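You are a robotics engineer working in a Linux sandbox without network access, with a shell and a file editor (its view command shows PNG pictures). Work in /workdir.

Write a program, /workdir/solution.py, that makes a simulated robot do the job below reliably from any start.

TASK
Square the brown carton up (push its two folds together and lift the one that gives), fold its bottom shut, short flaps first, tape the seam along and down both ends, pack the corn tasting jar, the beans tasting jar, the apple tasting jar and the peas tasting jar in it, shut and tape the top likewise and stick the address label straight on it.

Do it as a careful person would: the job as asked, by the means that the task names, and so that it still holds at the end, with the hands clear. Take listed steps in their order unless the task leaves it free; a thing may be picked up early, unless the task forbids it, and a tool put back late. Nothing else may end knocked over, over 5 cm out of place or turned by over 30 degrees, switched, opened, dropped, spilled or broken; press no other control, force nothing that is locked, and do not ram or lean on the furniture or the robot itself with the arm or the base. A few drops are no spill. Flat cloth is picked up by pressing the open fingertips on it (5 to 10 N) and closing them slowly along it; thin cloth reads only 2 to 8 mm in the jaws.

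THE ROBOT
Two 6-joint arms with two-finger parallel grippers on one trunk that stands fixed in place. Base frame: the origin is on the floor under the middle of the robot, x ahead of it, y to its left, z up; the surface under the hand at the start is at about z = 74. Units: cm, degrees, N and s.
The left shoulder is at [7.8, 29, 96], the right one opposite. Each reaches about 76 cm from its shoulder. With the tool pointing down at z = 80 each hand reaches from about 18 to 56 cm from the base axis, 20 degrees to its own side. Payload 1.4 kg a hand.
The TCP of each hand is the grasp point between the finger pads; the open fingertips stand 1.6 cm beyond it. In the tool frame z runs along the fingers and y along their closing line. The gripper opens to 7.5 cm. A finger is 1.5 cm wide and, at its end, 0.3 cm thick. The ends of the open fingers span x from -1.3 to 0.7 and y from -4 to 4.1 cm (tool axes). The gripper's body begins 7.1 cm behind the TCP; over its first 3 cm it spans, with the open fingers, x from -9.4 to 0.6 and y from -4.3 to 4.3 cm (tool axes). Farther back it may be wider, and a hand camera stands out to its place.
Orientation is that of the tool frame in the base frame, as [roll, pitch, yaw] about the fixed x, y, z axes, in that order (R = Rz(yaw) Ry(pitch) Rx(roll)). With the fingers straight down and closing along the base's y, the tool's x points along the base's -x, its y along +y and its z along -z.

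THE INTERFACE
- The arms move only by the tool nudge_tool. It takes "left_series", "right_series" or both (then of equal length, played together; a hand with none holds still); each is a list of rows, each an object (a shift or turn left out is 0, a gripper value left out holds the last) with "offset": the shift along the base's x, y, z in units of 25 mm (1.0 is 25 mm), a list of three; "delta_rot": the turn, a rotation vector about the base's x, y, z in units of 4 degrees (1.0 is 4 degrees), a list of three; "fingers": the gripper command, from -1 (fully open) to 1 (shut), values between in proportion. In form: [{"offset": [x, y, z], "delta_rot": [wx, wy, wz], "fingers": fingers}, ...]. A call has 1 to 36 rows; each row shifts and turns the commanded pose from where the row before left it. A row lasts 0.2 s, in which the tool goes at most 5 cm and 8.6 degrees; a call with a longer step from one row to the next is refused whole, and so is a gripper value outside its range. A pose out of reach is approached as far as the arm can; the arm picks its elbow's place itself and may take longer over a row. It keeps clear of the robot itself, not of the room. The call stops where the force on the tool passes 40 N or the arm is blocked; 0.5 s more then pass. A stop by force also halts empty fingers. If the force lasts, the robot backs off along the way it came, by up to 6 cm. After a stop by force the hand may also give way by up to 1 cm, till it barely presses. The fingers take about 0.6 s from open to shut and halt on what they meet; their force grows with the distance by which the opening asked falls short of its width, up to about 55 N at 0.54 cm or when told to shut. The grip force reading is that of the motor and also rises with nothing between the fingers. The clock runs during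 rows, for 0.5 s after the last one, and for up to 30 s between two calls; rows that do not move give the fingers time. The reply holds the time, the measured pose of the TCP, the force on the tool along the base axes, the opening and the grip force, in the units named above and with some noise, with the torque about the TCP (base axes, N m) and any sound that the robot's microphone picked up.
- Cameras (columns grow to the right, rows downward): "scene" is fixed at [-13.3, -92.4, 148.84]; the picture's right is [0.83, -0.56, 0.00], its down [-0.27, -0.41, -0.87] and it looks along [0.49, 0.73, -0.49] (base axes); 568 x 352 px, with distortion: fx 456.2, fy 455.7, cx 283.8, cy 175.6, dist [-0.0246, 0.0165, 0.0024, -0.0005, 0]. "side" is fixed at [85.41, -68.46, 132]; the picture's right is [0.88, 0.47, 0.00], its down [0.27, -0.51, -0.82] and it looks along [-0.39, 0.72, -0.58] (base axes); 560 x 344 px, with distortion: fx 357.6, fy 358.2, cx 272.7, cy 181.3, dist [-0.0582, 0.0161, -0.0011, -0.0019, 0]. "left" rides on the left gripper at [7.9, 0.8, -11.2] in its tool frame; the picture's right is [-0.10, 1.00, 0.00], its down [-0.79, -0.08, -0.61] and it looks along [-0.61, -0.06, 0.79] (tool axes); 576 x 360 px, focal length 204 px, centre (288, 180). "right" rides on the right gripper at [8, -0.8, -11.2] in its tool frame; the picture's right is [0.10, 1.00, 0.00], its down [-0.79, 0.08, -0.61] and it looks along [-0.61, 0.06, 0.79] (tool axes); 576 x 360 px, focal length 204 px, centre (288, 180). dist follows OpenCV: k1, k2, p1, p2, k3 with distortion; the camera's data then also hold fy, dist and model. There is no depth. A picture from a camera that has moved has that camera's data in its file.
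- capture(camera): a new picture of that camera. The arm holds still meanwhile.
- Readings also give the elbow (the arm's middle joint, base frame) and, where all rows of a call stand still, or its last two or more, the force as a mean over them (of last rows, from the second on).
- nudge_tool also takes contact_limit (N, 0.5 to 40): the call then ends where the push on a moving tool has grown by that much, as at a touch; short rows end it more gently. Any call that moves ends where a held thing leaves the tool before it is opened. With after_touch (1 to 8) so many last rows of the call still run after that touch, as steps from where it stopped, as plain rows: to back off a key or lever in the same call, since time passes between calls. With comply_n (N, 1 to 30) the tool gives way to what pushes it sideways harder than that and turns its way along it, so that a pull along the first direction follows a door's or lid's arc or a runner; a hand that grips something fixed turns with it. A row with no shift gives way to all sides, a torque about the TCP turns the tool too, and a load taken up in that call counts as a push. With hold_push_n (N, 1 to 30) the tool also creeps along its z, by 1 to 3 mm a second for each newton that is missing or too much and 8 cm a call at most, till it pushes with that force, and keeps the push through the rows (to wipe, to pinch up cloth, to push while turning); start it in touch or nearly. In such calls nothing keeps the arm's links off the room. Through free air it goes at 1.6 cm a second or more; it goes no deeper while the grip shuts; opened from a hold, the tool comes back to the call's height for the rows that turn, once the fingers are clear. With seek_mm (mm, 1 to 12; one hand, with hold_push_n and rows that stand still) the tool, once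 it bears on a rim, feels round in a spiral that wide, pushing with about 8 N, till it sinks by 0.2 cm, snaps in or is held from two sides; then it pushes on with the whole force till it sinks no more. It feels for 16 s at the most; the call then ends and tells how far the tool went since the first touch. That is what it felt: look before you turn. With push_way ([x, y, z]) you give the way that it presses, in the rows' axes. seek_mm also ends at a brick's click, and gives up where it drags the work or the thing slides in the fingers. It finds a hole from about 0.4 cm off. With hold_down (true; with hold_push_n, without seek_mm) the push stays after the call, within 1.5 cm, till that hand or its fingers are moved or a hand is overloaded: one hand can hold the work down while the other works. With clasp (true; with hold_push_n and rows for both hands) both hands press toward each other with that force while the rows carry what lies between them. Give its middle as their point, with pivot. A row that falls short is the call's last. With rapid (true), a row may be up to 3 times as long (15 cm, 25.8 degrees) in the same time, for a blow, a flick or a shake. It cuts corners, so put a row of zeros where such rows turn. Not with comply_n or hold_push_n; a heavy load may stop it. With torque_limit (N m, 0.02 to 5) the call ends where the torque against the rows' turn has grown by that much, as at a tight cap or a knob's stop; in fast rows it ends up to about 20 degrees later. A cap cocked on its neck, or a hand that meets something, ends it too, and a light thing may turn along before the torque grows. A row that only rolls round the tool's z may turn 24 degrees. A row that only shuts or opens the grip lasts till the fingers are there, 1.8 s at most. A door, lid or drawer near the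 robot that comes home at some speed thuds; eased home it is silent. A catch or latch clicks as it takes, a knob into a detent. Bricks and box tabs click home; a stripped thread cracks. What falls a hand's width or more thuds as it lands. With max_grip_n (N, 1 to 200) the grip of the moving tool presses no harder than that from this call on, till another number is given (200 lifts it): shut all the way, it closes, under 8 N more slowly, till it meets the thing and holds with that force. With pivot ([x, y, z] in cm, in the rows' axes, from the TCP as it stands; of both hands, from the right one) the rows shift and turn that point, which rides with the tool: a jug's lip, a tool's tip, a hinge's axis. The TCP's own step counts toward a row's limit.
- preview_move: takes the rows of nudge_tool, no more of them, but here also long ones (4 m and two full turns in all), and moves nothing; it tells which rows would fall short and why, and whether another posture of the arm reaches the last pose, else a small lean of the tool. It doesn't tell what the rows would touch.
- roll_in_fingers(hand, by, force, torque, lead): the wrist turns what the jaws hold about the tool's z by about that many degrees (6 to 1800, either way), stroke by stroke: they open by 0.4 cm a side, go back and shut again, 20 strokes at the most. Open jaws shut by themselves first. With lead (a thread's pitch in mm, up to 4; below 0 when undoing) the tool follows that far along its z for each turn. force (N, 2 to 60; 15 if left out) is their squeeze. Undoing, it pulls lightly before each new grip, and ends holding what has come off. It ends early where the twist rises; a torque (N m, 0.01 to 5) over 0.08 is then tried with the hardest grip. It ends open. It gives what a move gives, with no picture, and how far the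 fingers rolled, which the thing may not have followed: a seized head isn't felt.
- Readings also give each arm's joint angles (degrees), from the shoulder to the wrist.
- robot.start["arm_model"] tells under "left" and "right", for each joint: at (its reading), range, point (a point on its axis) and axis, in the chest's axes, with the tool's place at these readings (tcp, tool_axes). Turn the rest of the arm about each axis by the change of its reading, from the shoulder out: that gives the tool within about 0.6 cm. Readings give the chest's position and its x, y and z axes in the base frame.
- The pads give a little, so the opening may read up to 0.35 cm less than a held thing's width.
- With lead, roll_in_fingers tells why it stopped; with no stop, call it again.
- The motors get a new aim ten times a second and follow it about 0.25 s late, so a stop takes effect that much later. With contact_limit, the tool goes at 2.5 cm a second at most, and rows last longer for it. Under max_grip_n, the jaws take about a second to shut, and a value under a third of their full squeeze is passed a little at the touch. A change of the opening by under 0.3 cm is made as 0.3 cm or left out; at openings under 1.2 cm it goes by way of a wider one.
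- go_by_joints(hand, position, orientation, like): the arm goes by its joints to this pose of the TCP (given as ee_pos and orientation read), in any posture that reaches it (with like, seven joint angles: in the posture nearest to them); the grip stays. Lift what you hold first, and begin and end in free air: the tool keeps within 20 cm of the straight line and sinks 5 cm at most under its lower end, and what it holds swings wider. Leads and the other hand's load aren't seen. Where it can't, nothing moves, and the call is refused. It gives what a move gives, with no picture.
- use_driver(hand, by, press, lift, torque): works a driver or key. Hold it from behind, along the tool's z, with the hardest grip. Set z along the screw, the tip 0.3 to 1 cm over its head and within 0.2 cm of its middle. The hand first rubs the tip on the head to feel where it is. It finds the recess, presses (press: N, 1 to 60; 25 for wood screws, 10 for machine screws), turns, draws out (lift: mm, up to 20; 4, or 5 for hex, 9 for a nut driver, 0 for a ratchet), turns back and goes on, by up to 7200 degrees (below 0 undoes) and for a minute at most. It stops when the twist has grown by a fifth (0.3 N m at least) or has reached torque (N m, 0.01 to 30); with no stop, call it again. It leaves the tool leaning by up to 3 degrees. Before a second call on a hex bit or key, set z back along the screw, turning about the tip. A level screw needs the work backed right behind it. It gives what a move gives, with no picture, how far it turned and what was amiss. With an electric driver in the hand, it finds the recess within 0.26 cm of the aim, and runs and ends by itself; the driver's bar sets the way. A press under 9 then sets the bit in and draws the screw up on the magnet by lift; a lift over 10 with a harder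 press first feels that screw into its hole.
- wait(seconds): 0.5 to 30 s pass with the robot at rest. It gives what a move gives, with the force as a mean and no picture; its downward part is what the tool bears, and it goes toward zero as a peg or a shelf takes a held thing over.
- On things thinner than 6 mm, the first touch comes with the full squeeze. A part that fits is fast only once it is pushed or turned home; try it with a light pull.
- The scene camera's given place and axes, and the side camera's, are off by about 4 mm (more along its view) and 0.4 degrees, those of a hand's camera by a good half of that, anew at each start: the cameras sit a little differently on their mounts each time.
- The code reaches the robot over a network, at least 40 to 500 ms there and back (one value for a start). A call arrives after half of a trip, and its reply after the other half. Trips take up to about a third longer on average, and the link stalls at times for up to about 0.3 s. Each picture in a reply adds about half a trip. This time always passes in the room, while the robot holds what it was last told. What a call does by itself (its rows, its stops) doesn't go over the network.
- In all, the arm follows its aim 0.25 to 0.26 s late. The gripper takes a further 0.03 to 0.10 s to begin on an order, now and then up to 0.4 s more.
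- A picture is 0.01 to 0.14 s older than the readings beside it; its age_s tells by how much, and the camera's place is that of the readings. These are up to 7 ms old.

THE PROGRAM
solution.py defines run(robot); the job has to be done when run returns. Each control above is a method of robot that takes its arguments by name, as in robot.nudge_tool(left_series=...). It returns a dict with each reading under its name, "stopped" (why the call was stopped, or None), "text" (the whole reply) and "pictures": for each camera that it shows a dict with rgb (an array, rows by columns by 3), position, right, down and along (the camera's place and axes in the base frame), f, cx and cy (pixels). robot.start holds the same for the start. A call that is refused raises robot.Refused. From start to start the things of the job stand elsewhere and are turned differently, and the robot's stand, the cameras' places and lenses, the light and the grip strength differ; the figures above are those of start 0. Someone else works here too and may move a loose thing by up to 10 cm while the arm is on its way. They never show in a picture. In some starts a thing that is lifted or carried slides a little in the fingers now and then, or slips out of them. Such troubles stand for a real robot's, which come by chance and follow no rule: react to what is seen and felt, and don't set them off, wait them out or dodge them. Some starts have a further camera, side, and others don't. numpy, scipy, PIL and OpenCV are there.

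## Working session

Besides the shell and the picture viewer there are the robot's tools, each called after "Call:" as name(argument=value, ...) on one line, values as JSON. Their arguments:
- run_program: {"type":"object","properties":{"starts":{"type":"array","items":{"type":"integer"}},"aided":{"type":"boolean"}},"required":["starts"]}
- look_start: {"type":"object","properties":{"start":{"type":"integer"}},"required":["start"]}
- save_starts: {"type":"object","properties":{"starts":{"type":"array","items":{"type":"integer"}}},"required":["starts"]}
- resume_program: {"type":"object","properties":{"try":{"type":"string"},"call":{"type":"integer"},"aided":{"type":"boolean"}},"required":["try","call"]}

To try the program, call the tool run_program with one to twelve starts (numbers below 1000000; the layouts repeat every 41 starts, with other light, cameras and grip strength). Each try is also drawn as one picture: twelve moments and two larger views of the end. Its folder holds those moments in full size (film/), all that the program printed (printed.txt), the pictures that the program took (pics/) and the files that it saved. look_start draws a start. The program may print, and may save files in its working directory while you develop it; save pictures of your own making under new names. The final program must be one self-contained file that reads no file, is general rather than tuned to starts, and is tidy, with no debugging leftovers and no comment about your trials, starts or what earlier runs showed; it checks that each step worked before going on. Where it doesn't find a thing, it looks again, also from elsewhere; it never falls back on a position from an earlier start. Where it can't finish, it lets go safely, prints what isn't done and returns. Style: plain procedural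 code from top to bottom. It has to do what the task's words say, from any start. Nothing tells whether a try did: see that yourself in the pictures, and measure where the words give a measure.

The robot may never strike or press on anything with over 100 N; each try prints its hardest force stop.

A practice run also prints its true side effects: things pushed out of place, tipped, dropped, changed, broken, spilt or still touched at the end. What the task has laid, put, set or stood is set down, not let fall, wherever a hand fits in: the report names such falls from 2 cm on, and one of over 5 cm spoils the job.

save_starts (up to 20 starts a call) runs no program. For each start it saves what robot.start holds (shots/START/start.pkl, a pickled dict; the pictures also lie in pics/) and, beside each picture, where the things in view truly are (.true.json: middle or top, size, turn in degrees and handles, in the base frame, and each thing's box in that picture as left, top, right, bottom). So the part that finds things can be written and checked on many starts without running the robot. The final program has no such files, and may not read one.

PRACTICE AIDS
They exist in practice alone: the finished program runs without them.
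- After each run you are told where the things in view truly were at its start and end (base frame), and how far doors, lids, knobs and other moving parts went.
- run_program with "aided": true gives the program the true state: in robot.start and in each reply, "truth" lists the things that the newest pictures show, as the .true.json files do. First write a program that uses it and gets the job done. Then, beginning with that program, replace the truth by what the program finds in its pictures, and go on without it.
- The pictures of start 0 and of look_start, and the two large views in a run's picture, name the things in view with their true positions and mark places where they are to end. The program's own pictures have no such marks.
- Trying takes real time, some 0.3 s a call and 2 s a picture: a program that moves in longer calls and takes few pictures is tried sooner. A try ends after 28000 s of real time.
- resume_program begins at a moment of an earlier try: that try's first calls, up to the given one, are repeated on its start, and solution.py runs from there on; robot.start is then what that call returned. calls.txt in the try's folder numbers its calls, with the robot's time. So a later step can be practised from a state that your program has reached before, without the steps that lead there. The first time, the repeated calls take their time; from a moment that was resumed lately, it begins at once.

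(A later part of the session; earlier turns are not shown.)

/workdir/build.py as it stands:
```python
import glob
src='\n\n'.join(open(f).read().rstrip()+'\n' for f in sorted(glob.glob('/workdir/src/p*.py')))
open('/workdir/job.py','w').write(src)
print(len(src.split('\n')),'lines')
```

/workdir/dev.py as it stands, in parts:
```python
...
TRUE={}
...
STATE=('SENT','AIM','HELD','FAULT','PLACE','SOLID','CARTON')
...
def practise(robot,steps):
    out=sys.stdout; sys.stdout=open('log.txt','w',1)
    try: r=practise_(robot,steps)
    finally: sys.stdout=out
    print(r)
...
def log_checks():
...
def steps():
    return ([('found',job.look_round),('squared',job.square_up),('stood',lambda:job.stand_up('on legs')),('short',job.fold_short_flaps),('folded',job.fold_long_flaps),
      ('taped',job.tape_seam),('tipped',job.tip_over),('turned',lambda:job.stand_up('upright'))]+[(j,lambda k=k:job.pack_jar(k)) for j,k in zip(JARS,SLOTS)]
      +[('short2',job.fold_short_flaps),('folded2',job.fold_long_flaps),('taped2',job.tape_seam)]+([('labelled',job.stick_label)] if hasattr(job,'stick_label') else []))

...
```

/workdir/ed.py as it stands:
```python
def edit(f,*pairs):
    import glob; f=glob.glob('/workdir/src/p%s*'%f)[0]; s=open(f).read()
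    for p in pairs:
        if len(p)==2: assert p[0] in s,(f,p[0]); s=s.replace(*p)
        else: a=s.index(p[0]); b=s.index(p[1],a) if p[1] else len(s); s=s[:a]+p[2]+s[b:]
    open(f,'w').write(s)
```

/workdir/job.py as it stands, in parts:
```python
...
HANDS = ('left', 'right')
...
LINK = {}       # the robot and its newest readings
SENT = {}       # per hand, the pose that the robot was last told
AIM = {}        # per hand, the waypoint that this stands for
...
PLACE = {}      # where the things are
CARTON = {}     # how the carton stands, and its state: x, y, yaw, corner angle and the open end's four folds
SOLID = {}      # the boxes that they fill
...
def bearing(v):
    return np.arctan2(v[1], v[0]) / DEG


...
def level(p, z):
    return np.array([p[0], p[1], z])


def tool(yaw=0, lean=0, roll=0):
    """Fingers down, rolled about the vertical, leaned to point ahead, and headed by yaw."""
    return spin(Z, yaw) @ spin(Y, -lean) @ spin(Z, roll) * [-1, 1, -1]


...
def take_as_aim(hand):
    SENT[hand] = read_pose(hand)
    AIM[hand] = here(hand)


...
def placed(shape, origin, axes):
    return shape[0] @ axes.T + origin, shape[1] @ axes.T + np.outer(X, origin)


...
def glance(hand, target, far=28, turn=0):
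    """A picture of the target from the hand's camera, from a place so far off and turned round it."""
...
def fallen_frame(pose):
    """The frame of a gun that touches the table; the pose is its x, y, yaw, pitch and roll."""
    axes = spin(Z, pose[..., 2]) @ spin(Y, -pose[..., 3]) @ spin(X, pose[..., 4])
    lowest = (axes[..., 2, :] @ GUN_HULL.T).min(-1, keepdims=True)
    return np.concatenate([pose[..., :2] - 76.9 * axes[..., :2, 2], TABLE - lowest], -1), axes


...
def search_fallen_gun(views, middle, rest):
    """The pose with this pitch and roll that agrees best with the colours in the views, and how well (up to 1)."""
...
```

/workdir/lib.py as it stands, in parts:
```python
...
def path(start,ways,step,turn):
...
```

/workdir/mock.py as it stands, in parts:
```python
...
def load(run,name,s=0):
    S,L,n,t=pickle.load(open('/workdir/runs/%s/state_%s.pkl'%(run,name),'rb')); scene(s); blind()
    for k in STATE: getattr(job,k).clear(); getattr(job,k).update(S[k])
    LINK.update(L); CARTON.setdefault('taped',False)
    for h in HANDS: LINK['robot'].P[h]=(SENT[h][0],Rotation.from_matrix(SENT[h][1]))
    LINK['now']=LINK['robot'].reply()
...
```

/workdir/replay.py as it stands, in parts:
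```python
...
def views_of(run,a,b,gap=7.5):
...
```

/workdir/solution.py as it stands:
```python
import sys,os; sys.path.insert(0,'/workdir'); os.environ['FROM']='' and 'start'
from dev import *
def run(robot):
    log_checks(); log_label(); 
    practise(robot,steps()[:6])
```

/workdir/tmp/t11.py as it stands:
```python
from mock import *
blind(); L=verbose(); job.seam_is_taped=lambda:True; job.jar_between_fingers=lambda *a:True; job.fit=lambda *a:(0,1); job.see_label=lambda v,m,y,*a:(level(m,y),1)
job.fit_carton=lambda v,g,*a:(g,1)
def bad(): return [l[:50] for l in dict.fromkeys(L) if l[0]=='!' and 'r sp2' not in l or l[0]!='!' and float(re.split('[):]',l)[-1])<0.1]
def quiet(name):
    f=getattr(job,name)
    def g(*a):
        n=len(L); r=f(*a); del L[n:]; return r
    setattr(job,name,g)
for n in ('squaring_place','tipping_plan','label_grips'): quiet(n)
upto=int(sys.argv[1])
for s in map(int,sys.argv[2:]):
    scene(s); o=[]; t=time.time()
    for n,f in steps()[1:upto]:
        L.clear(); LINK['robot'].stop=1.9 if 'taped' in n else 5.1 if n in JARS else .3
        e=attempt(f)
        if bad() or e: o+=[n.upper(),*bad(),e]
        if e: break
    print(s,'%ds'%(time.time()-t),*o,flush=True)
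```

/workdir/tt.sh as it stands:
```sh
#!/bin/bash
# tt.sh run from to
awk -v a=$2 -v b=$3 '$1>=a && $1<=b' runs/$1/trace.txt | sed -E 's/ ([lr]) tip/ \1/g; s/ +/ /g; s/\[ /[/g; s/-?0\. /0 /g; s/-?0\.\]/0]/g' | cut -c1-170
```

```bash
cd /workdir; grep -n -A32 "^def practise" dev.py | cut -c1-260; cat src/pb*.py; grep -n -A14 "^def hold" job.py
```

```text
84:def practise(robot,steps):
85-    out=sys.stdout; sys.stdout=open('log.txt','w',1)
86-    try: r=practise_(robot,steps)
87-    finally: sys.stdout=out
88-    print(r)
89:def practise_(robot,steps):
90-    robot=Spy(robot); spy_on(); names=[n for n,_ in steps]
91-    if robot.start['clock']>1: steps=steps[names.index(restore(robot))+1:]
92-    else: connect(robot)
93-    for n,f in steps:
94-        try: f()
95-        except Exception as e:
96-            m=' '.join(['FAILED',n,'n%d'%robot.n,repr(e)[:200]]+['%s:%d'%(x.name,x.lineno) for x in traceback.extract_tb(e.__traceback__)[1:] if 'job' in x.filename and x.name not in('need','go','move')]); print(m); LINK['now']=robot.wait(seconds=0.5); save
97-        LINK['now']=robot.wait(seconds=0.5); save(n)
98-    return 'done'
99-def short(tag=''):
100-    for c in ('scene','side','left','right'):
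101-        if c in LINK['cameras']:
102-            LINK['robot'].capture(camera=c)
103-            if sum(t['call']>LINK['robot'].moved for k,t in TRUE.items() if 'flap' in k)>=7: break
104-    true_carton(tag,True)
105-def watch(*names,every=99):
106-    m0=job.move
107-    def move(ways,**k):
108-        if not any(x.name in names for x in traceback.extract_stack()[-4:]): return m0(ways,**k)
109-        for i in range(0,len(list(ways.values())[0]),every):
110-            r=m0({h:w[i:i+every] for h,w in ways.items()},**k); o,ax=carton_frame()
111-            short(' '.join('%s%s F%s'%(h[0],((here(h).p+1.6*here(h).R[:,2]-o)@ax).round(1),(reading(h,'force')@ax).round().astype(int)) for h in ways).replace('  ',' ').replace('[ ','['))
112-        return r
113-    job.move=move
114-def log_rolls():
115-    r0=job.roll
116-    def roll(*a,**k):
117-        r=r0(*a,**k); o,ax=gun_frame(here('right')); A=carton_frame()[1]; side=((o+ax@ROLLER-carton_top())@A)[1]
118-        print(LINK['robot'].n,*['%g'%x for x in np.round(a[-1],1)],'-> %.1f %.1f y%.1f'%(*r,side),'F%d %d'%tuple((reading('right','force')@A)[::2]),'T%.2f'%(reading('right','wrist_torque')@A)[1],'l%d'%(np.arcsin(ax[:,0]@A[:,0])/DEG),'a%d %d'%tuple((ax[:,2]
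119-    job.roll=roll
120-def log_checks():
121-    t0=job.tape_shown
# ---------------------------------------------------------------- the job

def fold_shut():
    fold_short_flaps()
    fold_long_flaps()


def let_go(hand):
    """Stops pushing, sets down what the hand holds, and takes the hand clear."""
    go(hand, shifted(AIM[hand]), step=0.5)
    if hand in HELD:
        home = shifted(HELD[hand]['home'], gap=0)
        travel(hand, shifted(home, 3 * Z), step=2)
        go(hand, home, step=0.4)
        del HELD[hand]
    set_jaws(hand, min(WIDE, reading(hand, 'grip_width') + 1.5))
    park(hand)


def run(robot):
    steps = [('finding the things', look_round), ('squaring the carton', square_up),
             ('standing it up', lambda: stand_up('on legs')), ('folding its bottom', fold_shut),
             ('taping its bottom', tape_seam), ('tipping it over', tip_over),
             ('standing it on its bottom', lambda: stand_up('upright'))]
    steps += [('packing jar %d' % (k + 1), lambda slot=slot: pack_jar(slot)) for k, slot in enumerate(SLOTS)]
    steps += [('folding the top', fold_shut), ('taping the top', tape_seam), ('sticking the label on', stick_label)]
    connect(robot)
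    for k, (_, step) in enumerate(steps):
        try:
            step()
        except (RuntimeError, robot.Refused) as trouble:
            print('Stopped: %s. Not done: %s.' % (trouble, ', '.join(name for name, _ in steps[k:])))
            break
    for hand in HANDS:
        try:
            let_go(hand)
        except (RuntimeError, robot.Refused) as trouble:
            print('The %s hand is not clear: %s.' % (hand, trouble))
461:def hold(hand, w, weight, middle, centres, radius):
462-    """Notes what the hand has taken: its weight and balls that fill it, as they lie with the hand at waypoint w."""
463-    local = (np.asarray(centres) - w.p) @ w.R
464-    HELD[hand] = {'home': w, 'weight': weight, 'middle': (middle - w.p) @ w.R, 'width': reading(hand, 'grip_width'),
465-                  'balls': np.c_[local, np.broadcast_to(radius, len(local)), np.zeros(len(local))]}
466-
467-
468-def dropped(yaw=0):
469-    """After a slip: where (x, y, yaw) the thing should have landed, if it was taken with this yaw."""
470-    hand, held = HELD.popitem()
471-    take_as_aim(hand)
472-    p, R = AIM[hand][:2]
473-    return level(p + R @ held['middle'], bearing(R @ held['home'].R.T @ heading(yaw)))
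474-
475-
--
1600:def holding_both():
1601-    """The right hand's way down on both short flaps."""
1602-    ways = [shifted(straddling_way(angle, 5.7, -3.3)) for angle in (30, 50, 65, 80, 94)]
1603-    return [shifted(ways[0], Z)] + ways + [way(*ways[-1][:2], WIDE, -6.5 * Z)]
1604-
1605-
1606-def bracing_ways():
1607-    """The right hand's way to hold the far flap down, which keeps the carton square, with a finger behind the wall."""
1608-    ahead, behind = heading(CARTON['state'][2]), straddling_way(0, -0.6, gap=4.3)
1609-    ways = [shifted(straddling_way(*spot, gap=5.6, finger=-1)) for spot in ((20, 8.5), (30, 4.5), (55, 4.3), (80, 4.3))]
1610-    down = way(behind.p, behind.R, behind.gap, -5 * Z, behind.p - 2.2 * ahead)
1611-    return ways + [down._replace(p=down.p + 0.65 * ahead, gap=5.6), down, down]
1612-
1613-
1614-def push_near_flap():
--
1837:def holding_gun(origin, axes, force=(0, 0, 0), at=None):
1838-    """The waypoint that puts the gun's frame there."""
1839-    offset, turn = gun_in_hand()
1840-    return way(origin - axes @ turn.T @ offset, axes @ turn.T, 0, force, at)
1841-
1842-
1843-def gun_frame(w, slid=None):
1844-    offset, turn = gun_in_hand(slid)
1845-    return w.p + w.R @ offset, w.R @ turn
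1846-
1847-
1848-def see_gun():
1849-    """Measures how the gun sits in the fingers, by its edges and its red handle; False if it has slid far."""
1850-    def overlap(slid):
1851-        origin, axes = gun_frame(now, slid)
```

```bash
cd /workdir; grep -n -A14 "^def restore" dev.py | cut -c1-260; grep -n -A6 "^def save" dev.py | cut -c1-260; cat runs/165_start248/log.txt | tail -12; ./tt.sh 165_start248 226 238 | cut -c1-200
```

```text
76:def restore(robot):
77-    import glob
78-    for f in sorted(glob.glob('/workdir/runs/*%s/state_*.pkl'%os.environ.get('FROM','')),reverse=True):
79-        S,L,n,t=pickle.load(open(f,'rb'))
80-        if -1<robot.start['clock']-t<(40 if 'failed' in f else 1) and all(norm(S['SENT'][h][0]-robot.start[h+'_ee_pos'])<6 for h in HANDS):
81-            for k in STATE: getattr(job,k).clear(); getattr(job,k).update(S[k])
82-            LINK.update(L,robot=robot,now=robot.start); CARTON.setdefault('taped','taped' in f); robot.n=robot.moved=n; return f.split('state_')[1][:-4]
83-    raise RuntimeError('no state for %s'%robot.start['clock'])
84-def practise(robot,steps):
85-    out=sys.stdout; sys.stdout=open('log.txt','w',1)
86-    try: r=practise_(robot,steps)
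87-    finally: sys.stdout=out
88-    print(r)
89-def practise_(robot,steps):
90-    robot=Spy(robot); spy_on(); names=[n for n,_ in steps]
74:def save(name):
75-    pickle.dump(({k:getattr(job,k) for k in STATE},{k:v for k,v in LINK.items() if k not in('robot','now')},LINK['robot'].n,LINK['now']['clock']),open('state_%s.pkl'%name,'wb')); print('== %s n%d t%d'%(name,LINK['robot'].n,LINK['now']['clock']))
76-def restore(robot):
77-    import glob
78-    for f in sorted(glob.glob('/workdir/runs/*%s/state_*.pkl'%os.environ.get('FROM','')),reverse=True):
79-        S,L,n,t=pickle.load(open(f,'rb'))
80-        if -1<robot.start['clock']-t<(40 if 'failed' in f else 1) and all(norm(S['SENT'][h][0]-robot.start[h+'_ee_pos'])<6 for h in HANDS):
see 0.44 n203 t409 est 44.0 -8.4 y7 s90 88 51 86 50 | true d0.2 -0.2 0.1 r0 0 0 s89 87 51 87 51
see 0.48 n215 t427 est 43.9 -8.3 y8 s89 86 52 90 51 | true d0.3 -0.3 0.1 r0 0 -1 s89 87 51 87 51
inhand 222 0.45 [-0.2  0.3 -0.6] True
inhand 224 0.43 [-0.1  0.2  0.5] True
see 0.36 n228 t449 est 44.1 -8.6 y7 s90 90 92 90 92 | true d0.2 -0.1 0.1 r0 0 1 s89 90 90 90 90
  NOTE 257 heard: snap
inhand 261 0.39 [-0.2  0.3 -0.1] True
inhand 263 0.41 [-0.3  0.3 -0.4] True
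see 0.47 n272 t560 est 44.0 -8.6 y8 s90 90 90 90 90 | true d0.3 -0.1 0.1 r0 0 0 s89 90 90 90 90
shown [1.5  1.47 1.5  1.47 1.41 1.4 ]
shown [1.35 1.36 1.31 1.34 1.19 1.31]
== taped n273 t563
229 roll r[53.4 -5.4 103.6] d[0 -0.1 -0.2] F[-3 0 -5] T[0 0.2 0 ] w2.2
230 roll r[52.5 -5.5 103.8] d[0.4 0 -0.2] F[8 -1 -3] T[0 -0.6 -0.1] w2.2
231 roll r[49.9 -5.9 107.5] d[0.2 -0.1 -0.4] F[4 0 -4] T[0.1 -0.8 0.1] w2.2
232 roll r[49.6 -5.9 107.9] d[0.2 -0.1 -0.3] F[5 0 -4] T[0.1 -0.5 0.1] w2.2
233 roll r[49.6 -5.9 108.2] d[0.2 -0.1 -0.4] F[2 0 -6] T[0.1 -0.5 0.1] w2.2
234 roll r[49.5 -5.9 108.6] d[0.2 0 -0.3] F[3 0 -4] T[0 -0.5 0 ] w2.2
235 roll r[49.4 -5.9 109.1] d[0 0 -0.2] F[2 0 -3] T[-0.1 -0.6 0 ] w2.2
236 roll r[49.1 -5.8 109.8] d[-0.3 0 0.2] F[2 0 -2] T[0 -0.4 0 ] w2.2
237 roll r[46.8 -6.1 110.4] d[-0.3 0 0 ] F[4 0 3] T[-0.1 -0.3 0 ] w2.2
238 roll r[43.8 -6.4 110.3] d[0.1 0.1 -0.1] F[3 -1 8] T[0 -0.8 0 ] w2.2
```

```bash
cd /workdir; cat > tmp/sol248.py <<'F'
import sys,os; sys.path.insert(0,'/workdir')
from dev import *
import dev
def restore(robot):
    S,L,n,t=pickle.load(open('/workdir/runs/165_start248/state_taped.pkl','rb'))
    for k in STATE: getattr(job,k).clear(); getattr(job,k).update(S[k])
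    LINK.update(L,robot=robot,now=robot.start); CARTON['taped']=False; robot.n=robot.moved=236
    for h in HANDS:
        SENT[h]=(np.array(robot.start[h+'_ee_pos'])+0.3*Z,Rotation.from_euler('xyz',robot.start[h+'_orientation'],degrees=True).as_matrix())+tuple(SENT[h][2:]); take_as_aim(h)
    PLACE['gun home']=PLACE['gun']; R0=tool(0,30); p,R=AIM['right'][:2]
    PLACE['gun']=level(p+R@(np.array([9.5,1.85,0.8])@R0),bearing(R@R0.T@X)); print('predicted',PLACE['gun'],p,R@R0.T); del SOLID['gun']
    return 'folded'
dev.restore=restore
def run(robot):
    log_checks(); s0=job.search_fallen_gun; f0=job.fit
    def s(*a):
        r=s0(*a); print('search',r[0].round(1),'%.2f'%r[1]); return r
    job.search_fallen_gun=s
    def f(v,m,g,*a):
        r=f0(v,m,g,*a)
        if len(g)==5: print('fit n%d'%LINK['robot'].n,r[0].round(1),'%.2f'%r[1],{k:v for k,v in TRUE.get('red tape gun',{}).items() if k not in('name','box','size')})
        return r
    job.fit=f
    practise(robot,steps()[:6])
F
cp tmp/sol248.py solution.py; grep -n "SENT" job.py
```

```text
39:SENT = {}       # per hand, the pose that the robot was last told
182:    strain = (joints_for(hand, *SENT[hand])[0] - q) / SERVO_GIVE
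197:    SENT[hand] = read_pose(hand)
326:        poses[hand] = np.concatenate([[SENT[hand][0]], p]), np.concatenate([[SENT[hand][1]], R])
338:            SENT[hand], AIM[hand] = (p[-1], R[-1]), part[-1]
341:        short = max(norm(read_pose(hand)[0] - SENT[hand][0]) for hand in tracks)
451:    if hand not in HELD and norm(read_pose(hand)[0] - SENT[hand][0]) > 0.7:
```

Call:
resume_program(try="160_start248", call=236, aided=true)

```text
start 248: the program ran to its end; ended at 514 s after 26 calls; force stops 0; side effects: none; picture: runs/166_start248/film.png
truly, at the start (base frame, cm): brown carton middle [46.3, -5.1, 74.2], turned -93.0 degrees; corn tasting jar middle [45.8, 28.8, 77.9], turned -170.0 degrees; brown carton inside top [42.3, -4.9, 81.1], turned -93.0 degrees; beans tasting jar middle [36.9, 27.2, 77.9], turned -170.0 degrees; apple tasting jar middle [47.2, 20.3, 77.9], turned -170.0 degrees; peas tasting jar middle [38.4, 18.7, 77.9], turned -170.0 degrees; address label middle [57.9, 15.4, 81.5], turned -86.0 degrees; brown carton left bottom flap middle [38.8, -1.9, 74.8], turned to 0.0 degrees (shut 90.0, open 0.0); brown carton front bottom flap middle [38.3, -4.7, 74.2], turned to 0.0 degrees (shut 90.0, open 0.0); brown carton back bottom flap middle [37.6, -18.1, 75.0], turned to 0.0 degrees (shut 90.0, open 0.0); tasting jar board middle [42.1, 23.8, 74.4], turned -170.0 degrees; brown carton left wall middle [46.5, -2.3, 74.8], turned to 2.0 degrees (shut 90.0, open 0.0); brown carton right bottom flap middle [37.8, -20.9, 74.4], turned to -0.0 degrees (shut 90.0, open 0.0); brown carton back wall middle [45.6, -18.6, 75.0], turned to 178.0 degrees (shut 90.0, open 0.0); brown carton right wall middle [45.4, -21.3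, 74.4], turned to 2.0 degrees (shut 90.0, open 0.0); brown carton left top flap middle [54.1, -2.8, 74.8], turned to 0.0 degrees (shut 90.0, open 0.0)
truly, at the end (base frame, cm): brown carton middle [43.6, -1.8, 85.4], turned -172.0 degrees; corn tasting jar middle [45.8, 28.8, 77.9], turned -170.0 degrees; brown carton inside top [44.5, -8.7, 89.4], turned -172.0 degrees; beans tasting jar middle [36.9, 27.2, 77.9], turned -170.0 degrees; apple tasting jar middle [47.2, 20.3, 77.9], turned -170.0 degrees; peas tasting jar middle [38.4, 18.7, 77.9], turned -170.0 degrees; address label middle [57.9, 15.4, 81.5], turned -86.0 degrees; brown carton left bottom flap middle [50.6, -7.8, 89.8], turned to 87.0 degrees (shut 90.0, open 0.0); brown carton left wall middle [54.1, -7.4, 85.4], turned to 89.7 degrees (shut 90.0, open 0.0); brown carton back bottom flap middle [45.0, -12.9, 92.1], turned to 51.7 degrees (shut 90.0, open 0.0); brown carton front bottom flap middle [43.9, -4.5, 92.1], turned to 52.1 degrees (shut 90.0, open 0.0); brown carton back wall middle [45.3, -15.6, 85.4], turned to 90.3 degrees (shut 90.0, open 0.0); brown carton left top flap middle [54.0, -7.4, 77.8], turned to 1.3 degrees (shut 90.0, open 0.0); brown carton right bottom flap middle [38.3, -9.5, 89.8], turned to 86.9 degrees (shut 90.0, open 0.0); brown carton back top flap middle [45.3, -15.6, 77.4], turned to 0.1 degrees (shut 90.0, open 0.0); red tape gun middle [72.1, -12.1, 76.7], turned 133.0 degrees
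truly, parts that move: brown carton left bottom flap turns from 90 (shut) to 0 (open) degrees: 0 at the start, 0 to 105.9 on the way, 87 at the end; brown carton front bottom flap turns from 90 (shut) to 0 (open) degrees: 0 at the start, -0.7 to 90.4 on the way, 52.1 at the end; brown carton back bottom flap turns from 90 (shut) to 0 (open) degrees: 0 at the start, -11.2 to 90.4 on the way, 51.7 at the end; brown carton left wall turns from 90 (shut) to 0 (open) degrees: 2 at the start, 2 to 135 on the way, 89.7 at the end; brown carton right bottom flap turns from 90 (shut) to 0 (open) degrees: -0 at the start, -0 to 98.3 on the way, 86.9 at the end; brown carton back wall turns from 90 (shut) to 0 (open) degrees: 178 at the start, 45 to 178 on the way, 90.3 at the end; brown carton right wall turns from 90 (shut) to 0 (open) degrees: 2 at the start, 2 to 135 on the way, 89.7 at the end; brown carton left top flap turns from 90 (shut) to 0 (open) degrees: 0 at the start, 0 to 1.7 on the way, 1.3 at the end
FAILED taped n257 RuntimeError('the fallen tape gun is not found') tape_seam:2179 regain_gun:2165 find_fallen_gun:2129
```

```bash
cd /workdir; cat runs/166_start248/log.txt
```

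```text
predicted [ 61.95 -22.43  -9.76] [ 52.38 -21.07 101.68] [[ 0.94  0.34  0.01]
 [-0.16  0.47 -0.87]
 [-0.3   0.81  0.5 ]]
search [ 68.8 -14.4 134.1   0.    0. ] 0.31
search [ 69.8 -12.9 137.7   6.   90. ] 0.31
search [ 71.5 -11.6 132.7   0.  180. ] 0.33
search [  68.4  -15.3 -215.    22.   -90. ] 0.28
fit n241 [ 71.8 -11.8 133.6   1.7 180.1] 0.36 {}
search [ 68.6 -14.4 134.5   0.    0. ] 0.31
search [ 69.9 -13.1 137.3   6.   90. ] 0.33
search [ 71.7 -11.9 132.9   0.  180. ] 0.35
search [ 68.4 -15.3 144.9  22.  -90. ] 0.27
fit n245 [ 71.8 -11.9 134.1   2.6 181. ] 0.37 {'centre': [72.1, -12.1, 76.7], 'yaw': 133.0, 'tilt': 176, 'foot_top_z': [72.7, 80.8], 'handles': [[77.2, -20.1, 76.1]], 'call': 245}
search [  68.6  -14.3 -225.5    0.     0. ] 0.30
search [ 69.9 -13.  137.8   6.   90. ] 0.32
search [ 71.7 -11.8 132.6   0.  180. ] 0.34
search [  68.5  -15.  -216.3   22.   -90. ] 0.26
fit n249 [ 71.8 -11.9 133.8   2.7 181.6] 0.35 {'centre': [72.1, -12.1, 76.7], 'yaw': 133.0, 'tilt': 176, 'foot_top_z': [72.7, 80.8], 'handles': [[77.2, -20.1, 76.1]], 'call': 249}
search [ 68.6 -14.1 133.3   0.    0. ] 0.31
search [ 69.8 -13.  138.    6.   90. ] 0.32
search [ 71.6 -11.7 132.7   0.  180. ] 0.34
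search [ 68.1 -15.3 145.2  22.  -90. ] 0.26
fit n253 [ 71.8 -11.8 134.    3.4 182.4] 0.35 {'centre': [72.1, -12.1, 76.7], 'yaw': 133.0, 'tilt': 176, 'foot_top_z': [72.7, 80.8], 'handles': [[77.2, -20.1, 76.1]], 'call': 253}
search [  68.6  -14.3 -225.6    0.     0. ] 0.28
search [ 69.9 -13.  137.3   6.   90. ] 0.29
search [ 71.6 -11.8 133.    0.  180. ] 0.32
search [ 68.5 -15.  143.3  22.  -90. ] 0.23
fit n257 [ 71.8 -11.9 134.2   3.2 182.1] 0.34 {'centre': [72.1, -12.1, 76.7], 'yaw': 133.0, 'tilt': 176, 'foot_top_z': [72.7, 80.8], 'handles': [[77.2, -20.1, 76.1]], 'call': 257}
FAILED taped n257 RuntimeError('the fallen tape gun is not found') tape_seam:2179 regain_gun:2165 find_fallen_gun:2129
== failed n258 t511
end n262 t511 est 44.0 -8.6 y8 s90 90 55 90 55 | true d0.5 -0.1 0.1 r0 0 -1 s89 87 52 87 52
```

```bash
cd /workdir; grep -l "find_fallen_gun\|glance" runs/15*_start*/trace.txt 2>/dev/null | head -0; grep -H "^fallen\|^fit\|^search\|gun fit" runs/15*_start*/log.txt | cut -c1-200 | head -40; ls -d runs/15*
```

```text
runs/150_start244
runs/151_start232
runs/152_start232
runs/153_start232
runs/154_start232
runs/155_start232
runs/156_start232
runs/157_start232
runs/158_start232
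runs/159_start235
```

```bash
cd /workdir; for r in 153 154 155 156 157 158; do echo $r; grep -v "^see\|^inhand\|^shown" runs/${r}_start232/log.txt | cut -c1-210 | head -12; grep -n "glance" runs/${r}_start232/trace.txt | cut -c1-30 | head -3; done; ls -t tmp/*.py | head -20 | tr '\n' ' '
```

```text
153
drop 150 (54, -52, -60, -40) -6.873457879128347
FAILED d0 n327 RuntimeError("a place is out of the right hand's reach") travel:434
== failed n328 t545
end n332 t545 est 43.9 -8.8 y6 s91 90 90 90 90 | true d0.4 -0.4 0.0 r0 0 1 s89 ? ? ? ?
154
drop 85 (48, -38, 0, -10) 1.7554512776172033
FAILED d0 n329 RuntimeError("a place is out of the right hand's reach") send:320
== failed n330 t551
end n334 t551 est 43.9 -8.8 y6 s91 90 90 90 90 | true d0.4 -0.4 0.1 r0 0 1 s89 90 ? 90 90
155
drop 85 (54, -38, -20, -10) 1.6000803163106778
== d0 n342 t569
drop 125 (48, -38, 0, -60) 1.47332928902954
0.38 0.11 0.10 0.12 0.43 0.14 0.11 0.17 fallen 364 [ 56.4 -33.3   6.    1.2   0.8] 0.51 [56.7, -33.8, 76.9] 6.0
== d1 n381 t628
drop -125 (36, -52, -40, -60) 0.1612272798263974
0.07 0.11 0.11 0.10 0.08 0.08 0.08 0.08 FAILED d2 n402 RuntimeError("a place is out of the right hand's reach") regain_gun:2148 find_fallen_gun:2098 glance:1004 travel:434
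== failed n403 t663
end no truth
156
0.56 0.21 0.27 0.23 0.55 0.22 0.26 0.25 fallen 326 [ 46.2 -48.6 -51.8  -0.1   1.6] 0.55 [46.3, -49.0, 76.9] -52.0
choose ((10, 0, 0, -40, 12), np.float64(2.1143375756184484))
0.57 0.19 0.27 0.25 0.54 0.20 0.25 0.22 fallen 344 [ 42.4 -44.9  -8.1   0.6   1.4] 0.55 [42.6, -45.3, 76.9] -8.0
choose ((0, 0, -6, -60, 18), np.float64(-12.354588230253256))
FAILED flip n349 RuntimeError("a place is out of the right hand's reach") turn_gun_over:2128 travel:434
== failed n350 t581
end n354 t581 est 43.9 -8.8 y6 s91 90 90 90 90 | true d0.4 -0.4 0.0 r0 0 1 s89 ? ? ? ?
157
0.56 0.21 0.27 0.24 0.55 0.22 0.26 0.25 fallen 326 [ 46.2 -48.6 -51.8  -0.2   1.6] 0.55 [46.3, -49.0, 76.9] -52.0
0.12 0.23 0.10 0.42 0.09 0.25 0.07 0.41 fallen 344 [ 45.7 -50.6   5.8  21.3 -88.2] 0.42 [45.8, -51.1, 78.9] 5.0
== flip n355 t587
0.00 0.01 0.15 0.01 0.00 0.00 0.00 0.00 0.00 0.00 0.00 0.00 0.00 0.00 0.00 0.00 -0.01 -0.00 0.05 -0.03 FAILED back n376 RuntimeError('the fallen tape gun is not found') tape_seam:2156 regain_gun:2142 find_falle
== failed n377 t625
end n381 t625 est 43.9 -8.8 y6 s91 90 90 90 90 | true d0.4 -0.3 0.1 r0 0 1 s89 ? 90 ? ?
158
0.37 0.28 0.46 0.30 0.35 0.28 0.45 0.30 fallen 364 [ 43.5 -48.8   3.2   1.2 177.4] 0.34 [43.6, -48.9, 76.7] 2.0
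  NOTE 374 right: row 3 (row 3: joint 5 at its end (1 is at the shoulder); short by 0.7 cm and 0.0 degrees)
0.41 0.47 0.45 0.60 0.39 0.46 0.43 0.60 fallen 382 [ 45.5 -48.8 294.6  21.9 -91.5] 0.38 [45.4, -49.3, 78.9] -62.0
0.66 0.42 0.49 0.46 0.66 0.42 0.49 0.46 fallen 400 [ 42.7 -51.1 -36.4   0.6   1.8] 0.52 [42.7, -51.5, 76.9] -36.0
== back n421 t680
tmp/sol248.py tmp/u5.py tmp/e1.py tmp/u4.py tmp/u3.py tmp/u2.py tmp/u1.py tmp/job_160.py tmp/e7.py tmp/e6.py tmp/e5.py tmp/e4.py tmp/e3.py tmp/e2.py tmp/g5.py tmp/g4.py tmp/g3.py tmp/g2.py tmp/g1.py tmp/job_144.py 
```

```bash
cd /workdir; cat > tmp/u6.py <<'F'
from replay import *
for run,a,b,m in [('166_start248',238,245,(62,-22,-10)),('158_start232',358,364,(45,-50,0)),('158_start232',376,382,(45,-50,-40)),('158_start232',394,400,(45,-50,-30)),('157_start232',338,344,(45,-50,0)),('155_start232',358,364,(52,-38,0))]:
    load('161_start246','found'); LINK.update({k:v for k,v in pickle.load(open(sorted(glob.glob('runs/%s/state_*'%run))[0],'rb'))[1].items()})
    V=views_of(run,a,b); out=[]
    for rest in GUN_RESTS:
        p,c=search_fallen_gun(V,np.array(m,float),rest); q,e=fit(V,lambda x: placed(KINDS['gun'].shape, *fallen_frame(x)), p, [0.4, 0.4, 2, 2, 2]); out.append('%d: %.2f %.2f'%(rest[1],c,e))
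    print(run,len(V),*out,sep=' | ')
F
./py tmp/u6.py
```

```text
166_start248 | 6 | 0: 0.31 0.31 | 90: 0.33 0.29 | 180: 0.35 0.36 | -90: 0.27 0.28
158_start232 | 6 | 0: 0.35 0.34 | 90: 0.28 0.28 | 180: 0.45 0.34 | -90: 0.30 0.27
158_start232 | 6 | 0: 0.39 0.31 | 90: 0.46 0.35 | 180: 0.43 0.30 | -90: 0.60 0.37
158_start232 | 6 | 0: 0.66 0.52 | 90: 0.42 0.29 | 180: 0.49 0.31 | -90: 0.46 0.33
157_start232 | 6 | 0: 0.41 0.28 | 90: 0.51 0.42 | 180: 0.40 0.32 | -90: 0.60 0.42
155_start232 | 6 | 0: 0.61 0.51 | 90: 0.41 0.34 | 180: 0.42 0.34 | -90: 0.42 0.30
```

```bash
cd /workdir; cat > tmp/e1.py <<'F'
from ed import edit
edit(8,("    for turn in (0, 35, -35, 70, -70):\n        views += [glance('right', middle, 34, turn)]","    for turn, lead in ((0, np.inf), (35, 1.12), (-35, 1.06), (70, 1.03), (-70, 1)):\n        views += [glance('right', middle, 34, turn)]"),
("if turn and best > max(0.2, 1.12 * second) and score > 0.25:","if best > lead * max(0.19, second) and score > 0.25:"))
F
./py tmp/e1.py; python3 build.py; cp job.py solution.py; cp job.py tmp/job_167.py; ./py tmp/t11.py 99 3 | tail -3
```

```text
2488 lines
3 43s
```

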